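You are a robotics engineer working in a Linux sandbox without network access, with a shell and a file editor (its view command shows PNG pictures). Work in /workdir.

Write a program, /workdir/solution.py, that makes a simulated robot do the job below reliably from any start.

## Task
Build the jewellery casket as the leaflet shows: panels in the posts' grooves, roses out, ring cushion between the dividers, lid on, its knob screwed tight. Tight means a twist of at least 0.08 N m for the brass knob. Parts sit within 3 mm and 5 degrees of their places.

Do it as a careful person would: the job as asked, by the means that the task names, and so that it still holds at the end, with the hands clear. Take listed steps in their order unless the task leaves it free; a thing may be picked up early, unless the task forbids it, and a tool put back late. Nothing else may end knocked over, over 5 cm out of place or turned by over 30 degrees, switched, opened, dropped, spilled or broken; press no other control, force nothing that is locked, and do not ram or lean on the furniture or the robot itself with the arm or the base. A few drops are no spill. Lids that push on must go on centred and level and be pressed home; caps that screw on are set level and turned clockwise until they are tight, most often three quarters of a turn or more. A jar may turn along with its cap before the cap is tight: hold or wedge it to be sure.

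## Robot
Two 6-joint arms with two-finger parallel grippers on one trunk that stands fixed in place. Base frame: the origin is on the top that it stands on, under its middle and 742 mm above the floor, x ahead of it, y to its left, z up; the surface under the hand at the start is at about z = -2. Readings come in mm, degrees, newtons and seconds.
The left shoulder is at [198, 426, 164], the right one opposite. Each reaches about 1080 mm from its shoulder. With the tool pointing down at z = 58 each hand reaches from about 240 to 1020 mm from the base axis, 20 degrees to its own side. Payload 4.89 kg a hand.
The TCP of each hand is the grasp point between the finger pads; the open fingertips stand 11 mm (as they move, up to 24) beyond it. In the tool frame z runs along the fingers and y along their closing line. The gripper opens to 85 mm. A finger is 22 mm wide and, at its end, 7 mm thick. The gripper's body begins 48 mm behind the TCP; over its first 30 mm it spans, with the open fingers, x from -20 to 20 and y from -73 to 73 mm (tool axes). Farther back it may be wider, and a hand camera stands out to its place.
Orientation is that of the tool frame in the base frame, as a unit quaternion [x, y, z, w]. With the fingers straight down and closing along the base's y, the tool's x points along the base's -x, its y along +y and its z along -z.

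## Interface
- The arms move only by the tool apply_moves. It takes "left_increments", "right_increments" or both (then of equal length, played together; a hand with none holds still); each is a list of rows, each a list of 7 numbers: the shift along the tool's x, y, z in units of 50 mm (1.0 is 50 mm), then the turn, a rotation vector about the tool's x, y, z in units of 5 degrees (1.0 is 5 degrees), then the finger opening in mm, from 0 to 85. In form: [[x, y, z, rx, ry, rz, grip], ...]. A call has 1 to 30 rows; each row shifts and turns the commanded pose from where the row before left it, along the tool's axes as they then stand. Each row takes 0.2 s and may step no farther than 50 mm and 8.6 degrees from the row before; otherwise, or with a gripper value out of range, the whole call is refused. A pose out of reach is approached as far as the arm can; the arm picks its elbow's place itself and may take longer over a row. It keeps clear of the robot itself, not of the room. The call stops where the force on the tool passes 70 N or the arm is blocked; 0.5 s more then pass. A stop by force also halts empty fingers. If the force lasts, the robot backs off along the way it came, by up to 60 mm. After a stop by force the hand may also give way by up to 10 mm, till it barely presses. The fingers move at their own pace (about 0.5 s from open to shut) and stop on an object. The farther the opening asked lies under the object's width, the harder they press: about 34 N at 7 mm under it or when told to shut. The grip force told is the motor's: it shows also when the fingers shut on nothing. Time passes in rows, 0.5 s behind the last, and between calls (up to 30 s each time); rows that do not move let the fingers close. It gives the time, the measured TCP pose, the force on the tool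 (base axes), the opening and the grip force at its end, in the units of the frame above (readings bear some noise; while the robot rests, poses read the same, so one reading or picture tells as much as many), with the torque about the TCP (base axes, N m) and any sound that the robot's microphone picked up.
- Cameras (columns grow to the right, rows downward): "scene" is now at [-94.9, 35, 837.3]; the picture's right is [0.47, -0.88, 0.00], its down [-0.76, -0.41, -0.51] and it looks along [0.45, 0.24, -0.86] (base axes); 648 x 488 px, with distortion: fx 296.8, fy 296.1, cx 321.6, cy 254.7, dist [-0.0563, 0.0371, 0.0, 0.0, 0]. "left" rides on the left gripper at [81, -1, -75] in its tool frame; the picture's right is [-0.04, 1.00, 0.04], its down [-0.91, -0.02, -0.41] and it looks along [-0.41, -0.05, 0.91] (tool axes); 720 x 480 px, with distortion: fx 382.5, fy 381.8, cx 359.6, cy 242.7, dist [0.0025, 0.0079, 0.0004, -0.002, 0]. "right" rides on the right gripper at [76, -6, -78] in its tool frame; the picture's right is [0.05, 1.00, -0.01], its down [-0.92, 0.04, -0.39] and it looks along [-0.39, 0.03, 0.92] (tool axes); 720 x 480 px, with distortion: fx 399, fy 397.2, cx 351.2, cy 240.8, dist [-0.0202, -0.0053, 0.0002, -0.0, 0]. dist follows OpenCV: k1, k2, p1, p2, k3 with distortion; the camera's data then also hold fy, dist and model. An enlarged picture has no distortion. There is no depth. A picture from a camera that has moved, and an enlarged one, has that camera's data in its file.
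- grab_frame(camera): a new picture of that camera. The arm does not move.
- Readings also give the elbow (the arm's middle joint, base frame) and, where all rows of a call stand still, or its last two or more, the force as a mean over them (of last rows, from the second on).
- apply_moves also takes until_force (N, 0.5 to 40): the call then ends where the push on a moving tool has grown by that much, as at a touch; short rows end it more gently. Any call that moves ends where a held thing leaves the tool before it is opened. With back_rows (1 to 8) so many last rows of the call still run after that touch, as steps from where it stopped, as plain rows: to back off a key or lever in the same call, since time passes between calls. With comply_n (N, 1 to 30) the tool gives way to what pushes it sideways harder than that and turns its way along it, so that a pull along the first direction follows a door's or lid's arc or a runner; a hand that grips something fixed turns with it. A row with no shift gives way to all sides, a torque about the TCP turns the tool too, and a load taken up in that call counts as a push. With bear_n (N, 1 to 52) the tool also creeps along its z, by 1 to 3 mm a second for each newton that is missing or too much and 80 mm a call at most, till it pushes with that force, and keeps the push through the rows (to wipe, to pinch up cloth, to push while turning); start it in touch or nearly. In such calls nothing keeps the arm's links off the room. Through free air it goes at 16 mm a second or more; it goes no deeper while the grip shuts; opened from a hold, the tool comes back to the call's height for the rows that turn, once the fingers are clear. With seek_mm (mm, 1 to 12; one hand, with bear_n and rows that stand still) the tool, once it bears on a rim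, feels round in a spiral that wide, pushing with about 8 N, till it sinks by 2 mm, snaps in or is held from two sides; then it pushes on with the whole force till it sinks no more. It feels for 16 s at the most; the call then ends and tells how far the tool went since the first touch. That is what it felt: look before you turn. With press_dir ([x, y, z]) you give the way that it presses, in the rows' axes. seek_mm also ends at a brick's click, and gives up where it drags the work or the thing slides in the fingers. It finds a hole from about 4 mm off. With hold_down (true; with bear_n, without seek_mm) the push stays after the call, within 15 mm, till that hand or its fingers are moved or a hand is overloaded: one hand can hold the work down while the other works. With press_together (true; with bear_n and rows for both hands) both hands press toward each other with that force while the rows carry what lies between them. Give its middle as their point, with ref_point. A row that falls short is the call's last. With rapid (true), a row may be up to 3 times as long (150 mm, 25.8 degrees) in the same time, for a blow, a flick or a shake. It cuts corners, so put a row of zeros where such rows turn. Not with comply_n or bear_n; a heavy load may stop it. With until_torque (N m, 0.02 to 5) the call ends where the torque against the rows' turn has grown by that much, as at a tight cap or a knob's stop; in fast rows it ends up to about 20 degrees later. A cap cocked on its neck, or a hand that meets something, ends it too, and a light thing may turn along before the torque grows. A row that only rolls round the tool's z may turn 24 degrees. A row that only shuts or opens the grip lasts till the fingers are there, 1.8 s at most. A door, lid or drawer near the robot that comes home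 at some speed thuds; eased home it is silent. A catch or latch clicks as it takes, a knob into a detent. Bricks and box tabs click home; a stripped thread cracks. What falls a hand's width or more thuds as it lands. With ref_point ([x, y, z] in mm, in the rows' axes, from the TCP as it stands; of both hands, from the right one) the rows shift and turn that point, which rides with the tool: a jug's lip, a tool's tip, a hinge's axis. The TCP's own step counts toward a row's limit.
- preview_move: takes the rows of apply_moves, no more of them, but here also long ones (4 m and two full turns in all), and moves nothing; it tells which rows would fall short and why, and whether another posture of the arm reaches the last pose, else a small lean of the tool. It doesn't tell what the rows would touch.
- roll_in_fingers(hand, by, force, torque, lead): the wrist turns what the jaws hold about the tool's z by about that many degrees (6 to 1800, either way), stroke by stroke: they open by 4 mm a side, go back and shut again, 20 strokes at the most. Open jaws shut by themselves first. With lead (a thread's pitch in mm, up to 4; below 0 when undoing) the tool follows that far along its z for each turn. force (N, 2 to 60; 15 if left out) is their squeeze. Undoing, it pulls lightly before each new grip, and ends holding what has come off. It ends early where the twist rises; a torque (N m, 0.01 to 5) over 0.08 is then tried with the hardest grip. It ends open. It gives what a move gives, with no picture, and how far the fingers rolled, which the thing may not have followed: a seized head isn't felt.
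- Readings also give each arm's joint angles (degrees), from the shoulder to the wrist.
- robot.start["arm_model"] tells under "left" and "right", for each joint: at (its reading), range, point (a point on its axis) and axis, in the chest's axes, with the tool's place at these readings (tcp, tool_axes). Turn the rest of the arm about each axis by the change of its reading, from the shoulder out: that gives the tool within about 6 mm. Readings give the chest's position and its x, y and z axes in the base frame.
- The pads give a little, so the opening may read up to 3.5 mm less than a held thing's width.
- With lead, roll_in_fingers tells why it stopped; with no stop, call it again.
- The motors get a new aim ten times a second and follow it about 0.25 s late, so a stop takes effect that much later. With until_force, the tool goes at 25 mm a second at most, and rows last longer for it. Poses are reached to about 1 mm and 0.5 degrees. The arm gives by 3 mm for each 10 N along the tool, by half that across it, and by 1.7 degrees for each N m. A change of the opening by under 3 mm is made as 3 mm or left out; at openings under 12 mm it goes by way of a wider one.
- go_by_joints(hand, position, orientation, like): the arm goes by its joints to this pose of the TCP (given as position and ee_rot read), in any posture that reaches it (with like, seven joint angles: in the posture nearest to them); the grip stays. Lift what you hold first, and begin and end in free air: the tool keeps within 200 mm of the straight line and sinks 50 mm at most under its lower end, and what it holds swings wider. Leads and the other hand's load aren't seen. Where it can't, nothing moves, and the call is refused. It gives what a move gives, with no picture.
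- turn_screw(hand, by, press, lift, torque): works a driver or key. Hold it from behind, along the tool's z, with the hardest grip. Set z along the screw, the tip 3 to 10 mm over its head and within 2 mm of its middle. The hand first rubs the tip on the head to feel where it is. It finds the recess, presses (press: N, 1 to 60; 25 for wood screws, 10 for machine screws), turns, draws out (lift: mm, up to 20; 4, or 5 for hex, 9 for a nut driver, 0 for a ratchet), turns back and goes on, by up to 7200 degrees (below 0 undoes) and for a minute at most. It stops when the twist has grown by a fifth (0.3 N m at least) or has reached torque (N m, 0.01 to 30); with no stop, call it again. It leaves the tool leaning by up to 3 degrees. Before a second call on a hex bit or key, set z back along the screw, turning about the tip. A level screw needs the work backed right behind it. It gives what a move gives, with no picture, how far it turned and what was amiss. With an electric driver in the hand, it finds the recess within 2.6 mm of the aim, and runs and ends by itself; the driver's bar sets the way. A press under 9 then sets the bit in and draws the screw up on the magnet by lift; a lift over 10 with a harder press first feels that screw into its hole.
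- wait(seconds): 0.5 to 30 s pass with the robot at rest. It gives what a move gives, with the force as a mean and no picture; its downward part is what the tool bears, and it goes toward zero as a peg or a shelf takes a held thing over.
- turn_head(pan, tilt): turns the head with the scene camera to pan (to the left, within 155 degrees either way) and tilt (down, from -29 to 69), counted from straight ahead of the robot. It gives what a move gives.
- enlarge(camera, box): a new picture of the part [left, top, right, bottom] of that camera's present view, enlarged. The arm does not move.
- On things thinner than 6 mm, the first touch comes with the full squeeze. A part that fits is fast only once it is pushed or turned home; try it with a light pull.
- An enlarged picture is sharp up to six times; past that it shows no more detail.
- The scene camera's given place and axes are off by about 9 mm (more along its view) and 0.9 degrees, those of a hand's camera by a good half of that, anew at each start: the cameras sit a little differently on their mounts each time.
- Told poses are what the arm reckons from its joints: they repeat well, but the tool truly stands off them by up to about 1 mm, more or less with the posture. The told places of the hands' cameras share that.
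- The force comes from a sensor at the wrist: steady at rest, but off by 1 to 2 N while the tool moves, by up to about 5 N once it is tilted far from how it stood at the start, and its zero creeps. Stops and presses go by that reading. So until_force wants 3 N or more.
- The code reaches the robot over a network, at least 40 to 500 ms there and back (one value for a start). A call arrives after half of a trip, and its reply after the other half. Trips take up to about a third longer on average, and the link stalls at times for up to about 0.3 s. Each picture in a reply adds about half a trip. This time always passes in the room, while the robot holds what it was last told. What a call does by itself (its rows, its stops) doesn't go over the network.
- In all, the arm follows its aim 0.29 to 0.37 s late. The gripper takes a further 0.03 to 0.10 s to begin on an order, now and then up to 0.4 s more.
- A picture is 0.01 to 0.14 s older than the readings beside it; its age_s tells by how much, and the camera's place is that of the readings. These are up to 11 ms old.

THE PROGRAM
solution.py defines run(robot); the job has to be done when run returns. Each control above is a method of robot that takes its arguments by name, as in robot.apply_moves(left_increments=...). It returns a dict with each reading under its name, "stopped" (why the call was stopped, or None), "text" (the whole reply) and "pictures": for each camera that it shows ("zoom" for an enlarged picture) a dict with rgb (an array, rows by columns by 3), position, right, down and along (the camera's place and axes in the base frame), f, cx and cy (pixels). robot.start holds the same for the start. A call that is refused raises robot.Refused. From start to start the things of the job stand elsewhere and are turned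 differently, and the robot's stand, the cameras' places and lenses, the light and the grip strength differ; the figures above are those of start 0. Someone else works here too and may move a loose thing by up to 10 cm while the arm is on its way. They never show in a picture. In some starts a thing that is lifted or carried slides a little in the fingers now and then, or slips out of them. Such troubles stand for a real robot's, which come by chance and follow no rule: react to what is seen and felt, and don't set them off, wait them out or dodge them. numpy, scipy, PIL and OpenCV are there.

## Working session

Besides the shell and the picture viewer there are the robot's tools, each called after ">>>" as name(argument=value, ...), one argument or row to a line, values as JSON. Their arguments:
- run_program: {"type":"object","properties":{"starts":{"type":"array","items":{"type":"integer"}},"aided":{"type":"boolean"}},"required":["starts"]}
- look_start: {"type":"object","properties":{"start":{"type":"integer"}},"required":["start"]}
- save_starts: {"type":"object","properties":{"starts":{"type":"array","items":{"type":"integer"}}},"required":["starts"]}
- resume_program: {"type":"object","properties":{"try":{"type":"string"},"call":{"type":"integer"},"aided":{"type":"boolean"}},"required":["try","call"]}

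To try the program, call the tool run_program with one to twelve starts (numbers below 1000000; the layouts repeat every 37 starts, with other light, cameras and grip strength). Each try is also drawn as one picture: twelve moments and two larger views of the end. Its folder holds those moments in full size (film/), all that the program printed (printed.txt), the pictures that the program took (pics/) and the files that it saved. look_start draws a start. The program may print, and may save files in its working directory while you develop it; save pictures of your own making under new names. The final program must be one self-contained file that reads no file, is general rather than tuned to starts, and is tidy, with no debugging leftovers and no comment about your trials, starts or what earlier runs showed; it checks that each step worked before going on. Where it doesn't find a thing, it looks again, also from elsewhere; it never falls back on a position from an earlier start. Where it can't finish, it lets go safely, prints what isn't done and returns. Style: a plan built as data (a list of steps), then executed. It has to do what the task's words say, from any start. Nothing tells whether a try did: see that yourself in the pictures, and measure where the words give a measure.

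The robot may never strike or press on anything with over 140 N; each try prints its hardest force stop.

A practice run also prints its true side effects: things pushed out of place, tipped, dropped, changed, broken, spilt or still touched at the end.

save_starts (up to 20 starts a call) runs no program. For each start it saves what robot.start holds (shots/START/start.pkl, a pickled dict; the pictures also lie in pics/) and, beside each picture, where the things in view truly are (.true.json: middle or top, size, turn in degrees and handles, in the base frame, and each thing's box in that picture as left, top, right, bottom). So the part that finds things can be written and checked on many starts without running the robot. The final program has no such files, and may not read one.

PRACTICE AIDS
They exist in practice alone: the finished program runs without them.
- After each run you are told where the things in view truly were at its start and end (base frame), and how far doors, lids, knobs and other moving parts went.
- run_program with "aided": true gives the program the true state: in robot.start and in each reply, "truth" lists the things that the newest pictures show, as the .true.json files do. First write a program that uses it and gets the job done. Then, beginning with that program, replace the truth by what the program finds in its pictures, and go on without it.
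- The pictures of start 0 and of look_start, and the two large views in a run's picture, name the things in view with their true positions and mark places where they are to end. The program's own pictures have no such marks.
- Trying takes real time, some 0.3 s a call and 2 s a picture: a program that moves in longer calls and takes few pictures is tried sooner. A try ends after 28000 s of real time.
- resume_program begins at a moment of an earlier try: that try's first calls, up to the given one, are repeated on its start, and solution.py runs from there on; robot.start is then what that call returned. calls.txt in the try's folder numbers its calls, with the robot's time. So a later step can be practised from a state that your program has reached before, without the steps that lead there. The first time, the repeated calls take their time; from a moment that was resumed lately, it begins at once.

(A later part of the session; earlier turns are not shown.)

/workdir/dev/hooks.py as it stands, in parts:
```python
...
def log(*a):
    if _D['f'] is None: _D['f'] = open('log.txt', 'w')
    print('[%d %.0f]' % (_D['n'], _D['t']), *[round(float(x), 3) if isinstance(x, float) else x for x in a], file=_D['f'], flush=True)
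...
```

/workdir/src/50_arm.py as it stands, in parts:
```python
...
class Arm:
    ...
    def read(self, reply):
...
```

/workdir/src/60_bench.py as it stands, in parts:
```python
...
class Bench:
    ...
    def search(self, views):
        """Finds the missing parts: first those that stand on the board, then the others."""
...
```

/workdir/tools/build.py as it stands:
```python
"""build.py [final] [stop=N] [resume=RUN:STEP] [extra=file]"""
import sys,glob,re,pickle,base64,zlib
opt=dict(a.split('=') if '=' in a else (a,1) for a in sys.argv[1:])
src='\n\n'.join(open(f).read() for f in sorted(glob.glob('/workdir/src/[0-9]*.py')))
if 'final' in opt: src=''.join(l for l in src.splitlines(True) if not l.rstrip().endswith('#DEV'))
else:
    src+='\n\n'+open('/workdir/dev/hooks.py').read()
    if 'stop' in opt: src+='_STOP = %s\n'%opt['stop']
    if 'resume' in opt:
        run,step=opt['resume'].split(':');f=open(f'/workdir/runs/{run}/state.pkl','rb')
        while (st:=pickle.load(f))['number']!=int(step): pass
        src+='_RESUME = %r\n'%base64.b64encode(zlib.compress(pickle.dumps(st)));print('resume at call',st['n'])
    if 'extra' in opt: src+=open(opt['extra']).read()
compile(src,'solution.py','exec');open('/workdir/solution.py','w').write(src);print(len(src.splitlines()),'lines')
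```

```bash
cd /workdir; awk '/gauge/{on=1} on' runs/053_start277/log.txt | cut -c1-170 | head -40
```

```text
[33 1408] gauge 1.288
[36 1410] measure knob 0.76 0.76 [ 0.23  0.66  0.05 -0.17  0.39 -0.01] (443.4 244.3 94.0 yaw -46.4 tilt 0.5)
[36 1410] hold [-0.94  0.43  1.41 -0.05  0.9   0.01]
[40 1418] settle 4 0.64 [ 0.   -0.06  0.24  0.09 -0.22 -0.06]
[41 1420] feel 0.4 of 5.5 True 3.0 [-0.7  0.4 -0.5] [ 0.   -0.14 -0.01] [-0.04 -0.29 -0.2  -0.06]
[41 1420] PECK [0. 0. 0.] True [ 0.2  -0.2   1.87]
[42 1421] feel -4.5 of -5.5 False 10.0 [-0.6  0.1 -1.5] [-0.02 -0.14  0.02] [ 0.33  0.01  0.1  -0.  ]
[43 1421] CAUGHT False 0.881 [-0.6  -0.41 -0.08 -0.25 -0.12 -0.01]
[44 1423] feel 3.2 of 3.9 False 10.0 [-0.6  0.6 -0.8] [ 0.04 -0.15 -0.01] [-0.56  0.2   0.19 -0.06]
[45 1425] settle 1 0.74 [ 0.01 -0.05  0.14  0.21 -0.24  0.07]
[46 1428] feel 3.4 of 5.6 True 3.0 [-0.1  0.9 -0.2] [ 0.04 -0.1  -0.02] [-0.24 -0.09  0.38  0.05]
[46 1428] PECK [-0.2  0.2  0.2] True [-0.18  0.15 -1.04]
[47 1429] feel -4.9 of -5.5 False 10.0 [-1.2  0.5 -2.5] [ 0.03 -0.22  0.01] [ 0.23  0.04  0.08 -0.  ]
[48 1429] CAUGHT True 0.887 [-0.83 -0.45  5.19 -0.11 -0.38  0.05]
[49 1434] feel 4.9 of 7.0 True 3.0 [-1.   0.4 -1.2] [-0.01 -0.18 -0.01] [-0.23 -0.05 -0.1   0.  ]
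[50 1452] screw [ 0.16 -0.15  0.1  -0.01 -0.08 80.1 ] [ 0.   0.7 -0.1] 32.8
[51 1453] opened 32.8 [ 0.1  0.6 -0.2]
[60 1462] measure knob 0.82 0.80 [-0.35 -0.45 -2.34  0.35  0.08 -2.75] (446.6 248.4 78.9 yaw -49.3 tilt 0.4)
[60 1462] INSPECT knob [-0.85  0.36  4.    0.11  0.36 -3.08]
[60 1462] ==== PLAN 13 screw the knob tight
[63 1472] feel 44.8 of 44.7 False 4.0 [ 0.   0.1 -0.8] [ 0.04 -0.01  0.01] [-0.06  0.38  0.13 -0.24]
[64 1491] screw [ 1.87  0.63  0.01  0.08 -0.63 79.78] [-1.   0.4 -0.6] 33.5
[66 1512] screw [-0.19  0.06  0.39  0.06  0.05 80.14] [-0.5  0.1 -0.4] 32.8
[68 1535] screw [ 0.04 -0.62  0.5  -0.09 -0.37 79.86] [-0.1  1.  -0.4] 33.5
[70 1557] screw [-0.52  0.89  0.41 -0.26 -0.38 80.09] [-0.9  0.  -0.9] 32.8
[72 1579] screw [-0.05 -0.01  0.58 -0.22 -0.21 80.24] [-0.8  0.1 -0.3] 32.4
[74 1602] screw [-0.09  1.2   0.49 -0.41 -0.06 79.82] [-0.8  0.6 -0.2] 32.4
[76 1624] screw [-0.24 -0.44  0.4  -0.19  0.08 80.11] [-1.5 -0.2 -1. ] 33.5
[78 1654] screw [-0.21 -0.09 -0.64  0.21 -0.01 23.87] [-1.   1.1 -0.4] 32.8
[79 1656] gripped 22.0 [-1.4  0.5 -0.1]
[80 1658] twist 3.2 of -40.0 True [-0.9  0.3 -1.1] [-0.06 -0.15  0.05]
[81 1660] opened 31.6 [-1.   0.3 -1.2]
[90 1669] measure knob 0.79 0.77 [ 0.74  0.25  0.21 -0.44 -0.07 -0.21] (447.2 248.0 74.8 yaw -49.5 tilt 0.5)
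[90 1669] knob gap 4.353 0.207
[90 1669] ==== PLAN 14 take the hand clear
```

```bash
cd /workdir && rm -rf src_v15 && cp -r src src_v15 && python tools/build.py
```

```text
2524 lines
```

>>> run_program(
  starts=[271,280],
)

```text
start 271: the program ran to its end; ended at 1378 s after 779 calls; force stops 0; side effects: none; picture: runs/054_start271/film.png
truly, at the start (base frame, mm): corner post middle [408.0, 397.0, 27.0], turned 175.0 degrees; corner post middle [345.0, 337.0, 28.0], turned -135.0 degrees; corner post middle [335.0, 293.0, 27.0], turned -143.0 degrees; corner post middle [277.0, 269.0, 28.0], turned -135.0 degrees; long rose panel middle [612.0, 351.0, 21.0], turned 54.0 degrees; long rose panel middle [636.0, 320.0, 21.0], turned 46.0 degrees; short rose panel middle [557.0, 389.0, 21.0], turned 9.0 degrees; short rose panel middle [493.0, 468.0, 21.0], turned -136.0 degrees; divider middle [533.0, 417.0, 14.0], turned 10.0 degrees; divider middle [464.0, 501.0, 14.0], turned -122.0 degrees; ring cushion middle [188.0, 175.0, 12.0], turned -175.0 degrees; casket lid middle [300.0, 65.0, 18.0], turned 42.0 degrees; brass knob middle [170.0, 103.0, 10.0], turned -114.0 degrees; casket leaflet middle [617.0, 88.0, 123.0], turned -135.0 degrees; casket plinth middle [423.0, 224.0, 10.0], turned -135.0 degrees; blue work board middle [397.0, 251.0, 0.0], turned -135.0 degrees
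truly, at the end (base frame, mm): corner post middle [335.0, 208.0, 33.0], turned -45.0 degrees; corner post middle [405.0, 139.0, 33.0], turned 46.0 degrees; short rose panel middle [371.0, 173.0, 38.0], turned -46.0 degrees; casket lid middle [422.0, 226.0, 67.0], turned 42.0 degrees; brass knob middle [422.0, 226.0, 81.0], turned 112.0 degrees; casket plinth middle [423.0, 225.0, 10.0], turned -135.0 degrees; blue work board middle [397.0, 251.0, 0.0], turned -135.0 degrees; casket leaflet middle [617.0, 88.0, 123.0], turned -135.0 degrees
The casket is built.

start 280: the program ran to its end; ended at 1538 s after 800 calls; force stops 0; side effects: none; picture: runs/054_start280/film.png
truly, at the start (base frame, mm): corner post middle [299.0, 403.0, 32.0], turned 124.0 degrees; corner post middle [286.0, 351.0, 33.0], turned -134.0 degrees; corner post middle [237.0, 337.0, 32.0], turned -13.0 degrees; corner post middle [208.0, 244.0, 32.0], turned -83.0 degrees; long rose panel middle [555.0, 363.0, 26.0], turned 37.0 degrees; long rose panel middle [570.0, 320.0, 26.0], turned 40.0 degrees; short rose panel middle [442.0, 465.0, 26.0], turned 46.0 degrees; short rose panel middle [490.0, 393.0, 26.0], turned 51.0 degrees; divider middle [448.0, 442.0, 19.0], turned -133.0 degrees; divider middle [411.0, 494.0, 19.0], turned -134.0 degrees; ring cushion middle [147.0, 179.0, 17.0], turned 116.0 degrees; casket lid middle [232.0, 79.0, 23.0], turned 129.0 degrees; brass knob middle [100.0, 92.0, 15.0], turned -55.0 degrees; casket leaflet middle [463.0, -6.0, 127.0], turned -131.0 degrees; earring box middle [515.0, 883.0, 3.0], turned 174.0 degrees; casket plinth middle [366.0, 240.0, 14.0], turned -134.0 degrees
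truly, at the end (base frame, mm): corner post middle [349.0, 151.0, 37.0], turned 46.0 degrees; corner post middle [279.0, 219.0, 37.0], turned -44.0 degrees; short rose panel middle [313.0, 185.0, 43.0], turned -44.0 degrees; casket lid middle [366.0, 239.0, 71.0], turned -135.0 degrees; brass knob middle [366.0, 239.0, 85.0], turned 155.0 degrees; casket plinth middle [366.0, 238.0, 14.0], turned -134.0 degrees; blue work board middle [340.0, 265.0, 5.0], turned -134.0 degrees; casket leaflet middle [463.0, -6.0, 127.0], turned -131.0 degrees
truly, parts that move: pink mailer right inner wall turns from 90 (shut) to 0 (open) degrees: 0 at the start, 0 to 0 on the way, 0 at the end
The casket is built.
```

```bash
cd /workdir; python tools/build.py final; grep -n "knob" runs/054_start271/log.txt | cut -c1-170 | head; echo; python - <<'E'
import glob,re,numpy as np
out=[]
for f in sorted(glob.glob('/workdir/runs/0[3-5]*/log.txt')):
    L=open(f).read().splitlines()
    for i,l in enumerate(L):
        if 'MOVE knob' in l:
            m=[x for x in L[i:i+8] if 'measure knob' in x]
            if m: out.append((f.split('/')[-2],re.search(r'tilt ([\d.]+)',l).group(1),[tuple(map(float,x.split()[4:6])) for x in m[:2]]))
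for o in sorted(out,key=lambda o:min(s[1] for s in o[2]))[:10]: print(o)
E
sed -n 690,728p runs/049_start271/calls.txt | awk '{printf "%s %s %s | ", $1,$2,substr($4,1,5); if (NR%8==0) print ""}'; sed -n '/    def search/,/    def picks/p' src/60_bench.py | head -120
```

```text
2400 lines
44:[101 124] standing knob match 0.76 fit 0.70 cover 1.00 (170.1 103.2 -1.6 yaw -134.1 tilt 0.2)
49:[101 124] survey ['lid', 'cushion', 'post', 'post', 'post', 'post', 'long panel', 'long panel', 'short panel', 'short panel', 'divider', 'divider', 'knob']
387:[700 1086] ==== PLAN 12 start the knob on its stud
388:[700 1086] ==== STEP 14 knob
389:[708 1086] MOVE knob (170.1 103.2 -1.6 yaw -134.1 tilt 0.2) pitch 0 cost 1.2 (423.2 226.3 69.0 yaw -104.7 tilt 0.1) True
392:[722 1106] measure knob 0.72 0.71 [-0.09  0.22  0.11 -0.01 -0.02 -2.28] (170.3 103.1 -2.0 yaw -136.4 tilt 0.0)
393:[722 1106] measure knob 0.79 0.79 [-0.12 -0.23  0.04  0.   -0.01 -0.  ] (170.3 103.4 -1.9 yaw -136.4 tilt 0.0)
400:[734 1134] measure knob 0.80 0.80 [-0.31  0.25  0.05 -0.04  0.03 -0.  ] (419.7 227.9 88.2 yaw -104.9 tilt 0.2)
407:[747 1168] measure knob 0.78 0.77 [ 0.23 -0.14  0.46 -0.12  0.12 -3.1 ] (423.3 226.7 73.1 yaw -108.0 tilt 0.2)
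408:[747 1168] INSPECT knob [-0.41 -0.02  4.09 -0.28  0.04 -3.34]

('054_start280', '0.3', [(0.53, 0.31), (0.78, 0.78)])
('040_start249', '1.0', [(0.56, 0.33), (0.76, 0.76)])
('032_start241', '0.2', [(0.56, 0.36), (0.75, 0.75)])
('032_start236', '0.6', [(0.59, 0.41), (0.68, 0.68)])
('043_start237', '0.3', [(0.58, 0.46), (0.76, 0.76)])
('040_start255', '0.2', [(0.62, 0.48), (0.77, 0.77)])
('037_start242', '1.2', [(0.61, 0.49), (0.72, 0.72)])
('040_start249', '0.2', [(0.6, 0.49), (0.73, 0.73)])
('037_start238', '1.1', [(0.6, 0.5), (0.76, 0.76)])
('037_start245', '0.7', [(0.63, 0.51), (0.79, 0.79)])
690 1076.2 grab_ | 691 1078.0 apply | 692 1079.6 apply | 693 1083.5 apply | 694 1085.5 apply | 695 1087.1 apply | 696 1089.5 apply | 697 1090.0 previ | 
698 1092.2 apply | 699 1092.4 grab_ | 700 1092.8 enlar | 701 1093.2 previ | 702 1096.0 apply | 703 1096.2 grab_ | 704 1096.6 enlar | 705 1097.1 previ | 
706 1097.4 previ | 707 1097.7 previ | 708 1097.9 previ | 709 1098.2 previ | 710 1098.5 previ | 711 1100.2 previ | 712 1100.5 previ | 713 1100.8 previ | 
714 1103.4 apply | 715 1103.6 grab_ | 716 1104.0 previ | 717 1106.1 apply | 718 1106.3 grab_ | 719 1106.8 previ | 720 1111.9 apply | 721 1112.1 grab_ | 
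722 1112.5 enlar | 723 1112.9 previ | 724 1116.9 apply | 725 1117.2 grab_ | 726 1117.5 enlar | 727 1119.2 apply | 728 1121.6 apply |     def search(self, views):
        """Finds the missing parts: first those that stand on the board, then the others."""
        if self.missing("lid"):
            chart = Chart(raised(self.middle, LID_REST), (800, 440), 2.0)
            if (pose := find_lid(chart, views, self.scale, self.plinth.boxes())) is not None:
                fit = fit_edges(self.part("lid", pose), views, (), ANY_WAY, (4.0, 2.0, 1.0, 0.5))
                log("lid", P(fit.pose), fit.score)  #DEV
                if fit.score > 0.55:
                    self.loose.append(self.part("lid", fit.pose))
        chart = Chart(self.middle @ shift(y=-25), 2 * self.half + (140, 80))
        for kind in ("cushion", "post", "long panel", "short panel", "divider", "knob"):
            if count := self.missing(kind):
                known = [box for part in self.parts() for box in part.boxes()]
                self.loose += find_standing(chart, views, self.part(kind), count, known)
        if any(map(self.missing, HANDLING)):
            self.find_fallen(chart, views)
        for part in self.loose:
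            if part.kind in BOARDS + ("cushion",):
                part.pose = self.right_way_round(part, views)
            if part.kind == "knob" and part.fallen:
                part.pose = frame(part.pose[:3, 3], part.pose[:3, 2], Z)

    def find_fallen(self, chart, views):
        sketches = [Sketch(view) for view in views]
        region = Box.between((0, 0, -BOARD_THICKNESS), (*chart.cells, 100)).moved(chart.pose)
        edges = edges_in_space(sketches, region, self.boxes() + self.surroundings[2:])
        guesses = []
        for kind in filter(self.missing, HANDLING):
            candidates = fallen_guesses(self.part(kind), chart, sketches, edges)
            guesses += itertools.islice((each for each in candidates if self.credible(each, views)), 36)
        while guesses:
            others = self.boxes()
            fits = [fit_any_turn(guess, nearest(views, guess.middle), others, ANY_WAY, (3.0, 1.5, 0.7))
                    for guess in guesses]
            ranked = sorted(zip(fits, guesses), key=lambda pair: -pair[0].score - pair[1].size[0] / 600)
            guesses = [guess.at(fit.pose) for fit, guess in ranked
                       if fit.score > 0.5 and self.credible(guess.at(fit.pose), views)]
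            log("fallen", [(g.kind, round(float(f.score), 2), g.at(f.pose).middle.round().astype(int).tolist(), round(g.at(f.pose).tilt)) for f, g in ranked if self.credible(g.at(f.pose), views)][:1])  #DEV
            self.loose += guesses[:1]
            guesses = [guess for guess in guesses[1:] if self.missing(guess.kind) and self.credible(guess, views)]

    def credible(self, part, views):
        """Whether the part has room and support where it is thought to lie, and the board does not show there."""
        body, boxes, near = part.body.moved(part.pose), self.boxes(), nearest(views, part.middle)
        doubt = 7.5 if part.kind == "cushion" else 3.5    # a rounded outline is less sure
        core = Box(body.pose, np.maximum(body.half - doubt, 0.1)).skin(6)
        room = np.min([box.distance(core) for box in boxes], 0)
        if room.min() < -0.5 or np.median(room) < 1.2 or core[:, 2].min() < self.board[2, 3] - BOARD_THICKNESS:
            return False
        if not self.overhang(part.middle) and clearance(part.hull().skin(6), boxes + self.surroundings) > 6:
            return False
        if part.kind == "cushion" and abs(part.pose[2, 1]) < 0.7 and seams(part, near, boxes) < 0.13:
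            return False
        colour, least = (brassy, 0.6) if part.kind == "knob" else (unlike_board, 0.8)
        return (colour_at(core, near, colour).mean() > least
                and sum(view.shows(core, boxes).mean() for view in near) > 1)

    def set_facing(self, part, views):
        """Turns the part's frame to where its roses or grooves are seen; tells whether there was need to."""
        others, yaw = self.boxes(part), 0
        if part.kind in PANELS:
            evidence = part.roses + rose_side(part, views, others)
            log("roses", part.roses, evidence)  #DEV
            part.roses, yaw = min(abs(evidence), 3.0), 180 * (evidence < 0)
        elif part.kind == "post" and not part.fallen:
            scores = [fit_edges(part.at(part.pose @ turn(Z, 90 * n)), views, others, SEATED, (0.5,)).score
                      for n in range(4)]
            log("facing", np.array(scores))  #DEV
            yaw = 90 * np.argmax(np.add(scores, (0.02, 0, 0, 0)))
        part.pose = part.pose @ turn(Z, yaw)
        return yaw > 0

    def right_way_round(self, part, views):
        """Of the poses with the same outline: one with the roses where they are seen, and
        upright or else least turned from how the part last stood."""
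        self.set_facing(part, views)
        middle = shift(z=part.size[2] / 2)
        poses = part.pose @ middle @ (FLIPS[::2] if part.kind in PANELS else FLIPS) @ inverse(middle)
        lost = [other for other in self.lost if other.kind == part.kind and other.tilt < 45 < part.tilt < 135]
        if not lost:
            return max(poses, key=lambda pose: pose[2, 2])
        last = min(lost, key=lambda other: length((other.middle - part.middle)[:2]))
        return min(poses, key=lambda pose: apart(last.pose, pose)[1])

    def guide(self, kind, point):
        """The nearest part of this kind in the casket, and the pose that is right for it."""
        if kind == "plinth":
            return self.plinth, self.plinth.pose
        seats = [seat for seat in self.seats if seat.kind == kind]
        seat = min(seats, key=lambda seat: length(seat.part.middle - point))
        return seat.part, self.place_in(seat, seat.part.pose)

    def contacts(self, move):
        """The corners of the part's foot at the seat's mouth, each with an axis and its guide there."""
        joint = JOINTS[move.part.kind]
        corners = np.c_[SQUARE * move.part.size[:2] / 2, np.full(4, joint.entry * self.scale)]
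        return [(corner, axis, *self.guide(kind, carry(move.goal, corner)))
                for axis, kind in zip((X, Y), joint.guides) for corner in corners]

    def fitting_pose(self, move):
        """The pose in the seat that lies midway between the guides as they stand."""
        goal, rows, offsets = self.place_in(move.seat, move.goal), [], []
        for corner, axis, guide, right in self.contacts(move):
            offsets.append((carry(inverse(goal) @ guide.pose @ inverse(right) @ goal, corner) - corner) @ axis)
            rows.append([*axis[:2], np.radians(np.cross(corner, axis)[2])])
        x, y, yaw = np.linalg.lstsq(rows, offsets, rcond=None)[0]
        log("fitting", x, y, yaw, np.array(offsets))  #DEV
        return goal @ shift(x, y) @ turn(Z, yaw)

    def move_casket(self, pose):
        change = pose @ inverse(self.plinth.pose)
        for part in [self.plinth] + self.placed():
            part.pose = trued(change @ part.pose)

    def overhang(self, point, margin=0.0):
        """How far a point lies beyond the board's rim, where unknown things may stand."""
        return max(0, (np.abs(carry(inverse(self.middle), point)[:2]) - self.half).max() + margin)

    def awkwardness(self, arm, tool, opening, obstacles):
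        """The cost of bringing the hand down to this pose; infinite if it cannot be done."""
```

```bash
cd /workdir && cat > solution.py <<'E'
def run(robot):
    print(robot.start.get('left_position'))
    for c in ('left', 'scene'):
        r = robot.grab_frame(camera=c)
        for t in r.get('truth', []):
            if 'knob' in t['name']: print(c, t)
    robot.enlarge(camera='left', box=[235, 175, 475, 335])
E
```

```text
(no output)
```

>>> resume_program(
  try="049_start271",
  call=726,
  aided=true,
)

```text
start 271: the program ran to its end; ended at 1119 s after 3 calls; force stops 0; side effects: none; picture: runs/055_start271/film.png
truly, at the start (base frame, mm): corner post middle [408.0, 397.0, 27.0], turned 175.0 degrees; corner post middle [345.0, 337.0, 28.0], turned -135.0 degrees; corner post middle [335.0, 293.0, 27.0], turned -143.0 degrees; corner post middle [277.0, 269.0, 28.0], turned -135.0 degrees; long rose panel middle [612.0, 351.0, 21.0], turned 54.0 degrees; long rose panel middle [636.0, 320.0, 21.0], turned 46.0 degrees; short rose panel middle [557.0, 389.0, 21.0], turned 9.0 degrees; short rose panel middle [493.0, 468.0, 21.0], turned -136.0 degrees; divider middle [533.0, 417.0, 14.0], turned 10.0 degrees; divider middle [464.0, 501.0, 14.0], turned -122.0 degrees; ring cushion middle [188.0, 175.0, 12.0], turned -175.0 degrees; casket lid middle [300.0, 65.0, 18.0], turned 42.0 degrees; brass knob middle [170.0, 103.0, 10.0], turned -114.0 degrees; casket leaflet middle [617.0, 88.0, 123.0], turned -135.0 degrees; casket plinth middle [423.0, 224.0, 10.0], turned -135.0 degrees; blue work board middle [397.0, 251.0, 0.0], turned -135.0 degrees
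truly, at the end (base frame, mm): casket lid middle [423.0, 223.0, 66.0], turned 45.0 degrees; brass knob middle [239.0, 72.0, 10.0], turned -128.0 degrees; blue work board middle [397.0, 251.0, 0.0], turned -135.0 degrees; casket plinth middle [423.0, 225.0, 10.0], turned -135.0 degrees; yellow shorts middle [146.0, -191.0, 23.0], its own corners (two of the hem, then the upper outer ends) [[103.0, -221.0, -9.0], [190.0, -301.0, -9.0], [276.0, -234.0, -7.0], [189.0, -110.0, -7.0]], the middle of its top edge [213.0, -234.0, -9.0], 18% lying open; casket leaflet middle [617.0, 88.0, 123.0], turned -135.0 degrees
[170.0, 104.7, 93.1]
left {'name': 'brass knob', 'centre': [239.0, 72.0, 10.0], 'size': [22.0, 22.0, 24.0], 'yaw': -128.0, 'tilt': 90, 'foot_top_z': [-5.0, 24.0]}
scene {'name': 'brass knob', 'centre': [239.0, 72.0, 10.0], 'size': [22.0, 22.0, 24.0], 'yaw': -128.0, 'tilt': 90, 'foot_top_z': [-5.0, 24.0]}
```

```bash
cd /workdir && python tools/build.py final && awk 'length>120' solution.py; grep -n "log(\|DEV\|checkpoint\|open(\|truth\|pickle\|imwrite" solution.py; cp solution.py solution_056_final.py.txt; md5sum solution.py; python -m pyflakes solution.py 2>&1 | head; sed -n 1,24p solution.py; grep -n -i "trial\|start [0-9]\|earlier\|run [0-9]\|tuned\|debug" solution.py; python - <<'E'
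import ast,re,collections
s=open('/workdir/solution.py').read();t=ast.parse(s)
names=[n.name for n in ast.walk(t) if isinstance(n,(ast.FunctionDef,ast.ClassDef))]+[x.id for n in t.body if isinstance(n,ast.Assign) for tg in n.targets for x in ast.walk(tg) if isinstance(x,ast.Name)]
c=collections.Counter(re.findall(r'\w+',s));print('unused:',[n for n in names if c[n]<2])
E
sed -n '/    def has_caught/,/    def sink/p' solution.py
```

```text
2400 lines
497:    red, green, blue = np.moveaxis(np.log(rgb + 10.0), -1, 0)
764:            evidence += side * ramp(seen.mean(), 0.1, 0.6) * np.clip(np.log(np.std(fine - broad) / 0.035), -1.3, 1.3)
cd2f27fdd155c1651c8b0681e35abfa5  solution.py
python3.13: No module named pyflakes
"""Builds the jewellery casket as its leaflet shows.

The hand camera is first calibrated on the lid's inlay. The parts are then found in a survey of
the work board, measured closely by fitting their edges, and put in place one by one under
force guard. PLAN lists the steps; each is checked by touch and by sight before the next.
Lengths are in mm, angles in degrees, poses are 4 x 4 matrices in the base frame.
"""
import itertools
from dataclasses import dataclass
from functools import cache, cached_property

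import cv2
import numpy as np
from scipy import ndimage
from scipy.optimize import least_squares
from scipy.spatial.transform import Rotation

X, Y, Z = np.eye(3)
SQUARE = np.array([[1.0, 1.0], [-1.0, 1.0], [-1.0, -1.0], [1.0, -1.0]])
CUBE = np.array(list(itertools.product((-1.0, 1.0), repeat=3)))


class Trouble(Exception):
    """A step did not go as it should; the step is tried anew after a fresh look."""
821:    trials = [(*chart.matches(field, np.multiply(INLAY, scale), 6, range(-8, 9, 2), 1)[0], scale)
823:    _, pose, scale = max(trials, key=lambda trial: trial[0])
1496:        others, trials = self.boxes(divider), []
1500:            trials.append((fit.score - 0.1 * (lean > 0), np.degrees(aside / divider.size[2])))
1501:        return max(trials)[1]
unused: []
    def has_caught(self):
        """Whether the held knob has caught the thread: then the lid comes along with a light pull."""
        arm, (lid,) = self.arm, self.bench.placed("lid")
        arm.feel(raised(arm.pose, 5.5), 10.0, 2.5)
        views = [arm.look()]
        fit = max(fit_edges(lid.at(raised(lid.pose, z)), views, (), (2, 2, 2, 1, 1, 1), (2.5, 1.2, 0.6, 0.3))
                  for z in (0, 4))
        caught = (fit.pose - lid.pose)[2, 3] > 2
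        if caught:
            arm.feel(raised(arm.pose, -7), 3.0, 0.5)
        return caught

    def enter(self, goal):
        """Pecks at the seat's mouth till the part's foot is in; gives the goal as it was felt."""
        arm, part = self.arm, self.held
        joint, span = JOINTS[part.kind], part.size[0]
        entry = joint.entry * self.bench.scale
        ends = {"long panel": (1, -1), "short panel": (1, -1), "divider": (1,)}.get(part.kind, (0,))
        corners, mouth = np.outer(ends, X) * span / 2, Mouth(joint.play, len(ends))
        for _ in range(PECKS):
            along, first, last = mouth.best()
            felt = goal @ shift(along, (first + last) / 2) @ turn(Z, np.degrees((first - last) / span))
            tipped = raised(felt, entry) @ turn(Y, np.degrees(joint.lead / span))
            self.aim_part(raised(tipped, joint.lead / 2 + 2.5))
            unloaded = arm.force[2]
            deep = raised(tipped, ends[-1] * joint.lead / 2 - 3.2) @ inverse(self.hold)
            stopped = arm.feel(deep, joint.touch, 0.4)
            if not stopped and arm.force[2] - unloaded > 1.8 and joint.lead:
                raise Trouble(f"the {part.kind} has turned in the fingers")
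            feet = carry(inverse(raised(goal, entry)) @ arm.pose @ self.hold, corners) - corners
            for foot, (x, y, z) in enumerate(feet, 1):
                entered = z < (-1.6 if part.kind == "knob" else -2.0) or not stopped
                mouth.learn(foot, x, y, entered)
                if not entered:
                    break
            if entered or part.kind == "knob" and self.has_caught():
                return felt
            arm.feel(raised(tipped, joint.lead / 2 + 2.5) @ inverse(self.hold), 10.0, 2.5)
        raise Trouble(f"the {part.kind} does not find its seat")

    def sink(self, pose, step):
```

```bash
cd /workdir && md5sum solution.py solution_056_final.py.txt && ls runs | tail -2
```

```text
cd2f27fdd155c1651c8b0681e35abfa5  solution.py
cd2f27fdd155c1651c8b0681e35abfa5  solution_056_final.py.txt
054_start280
055_start271
```

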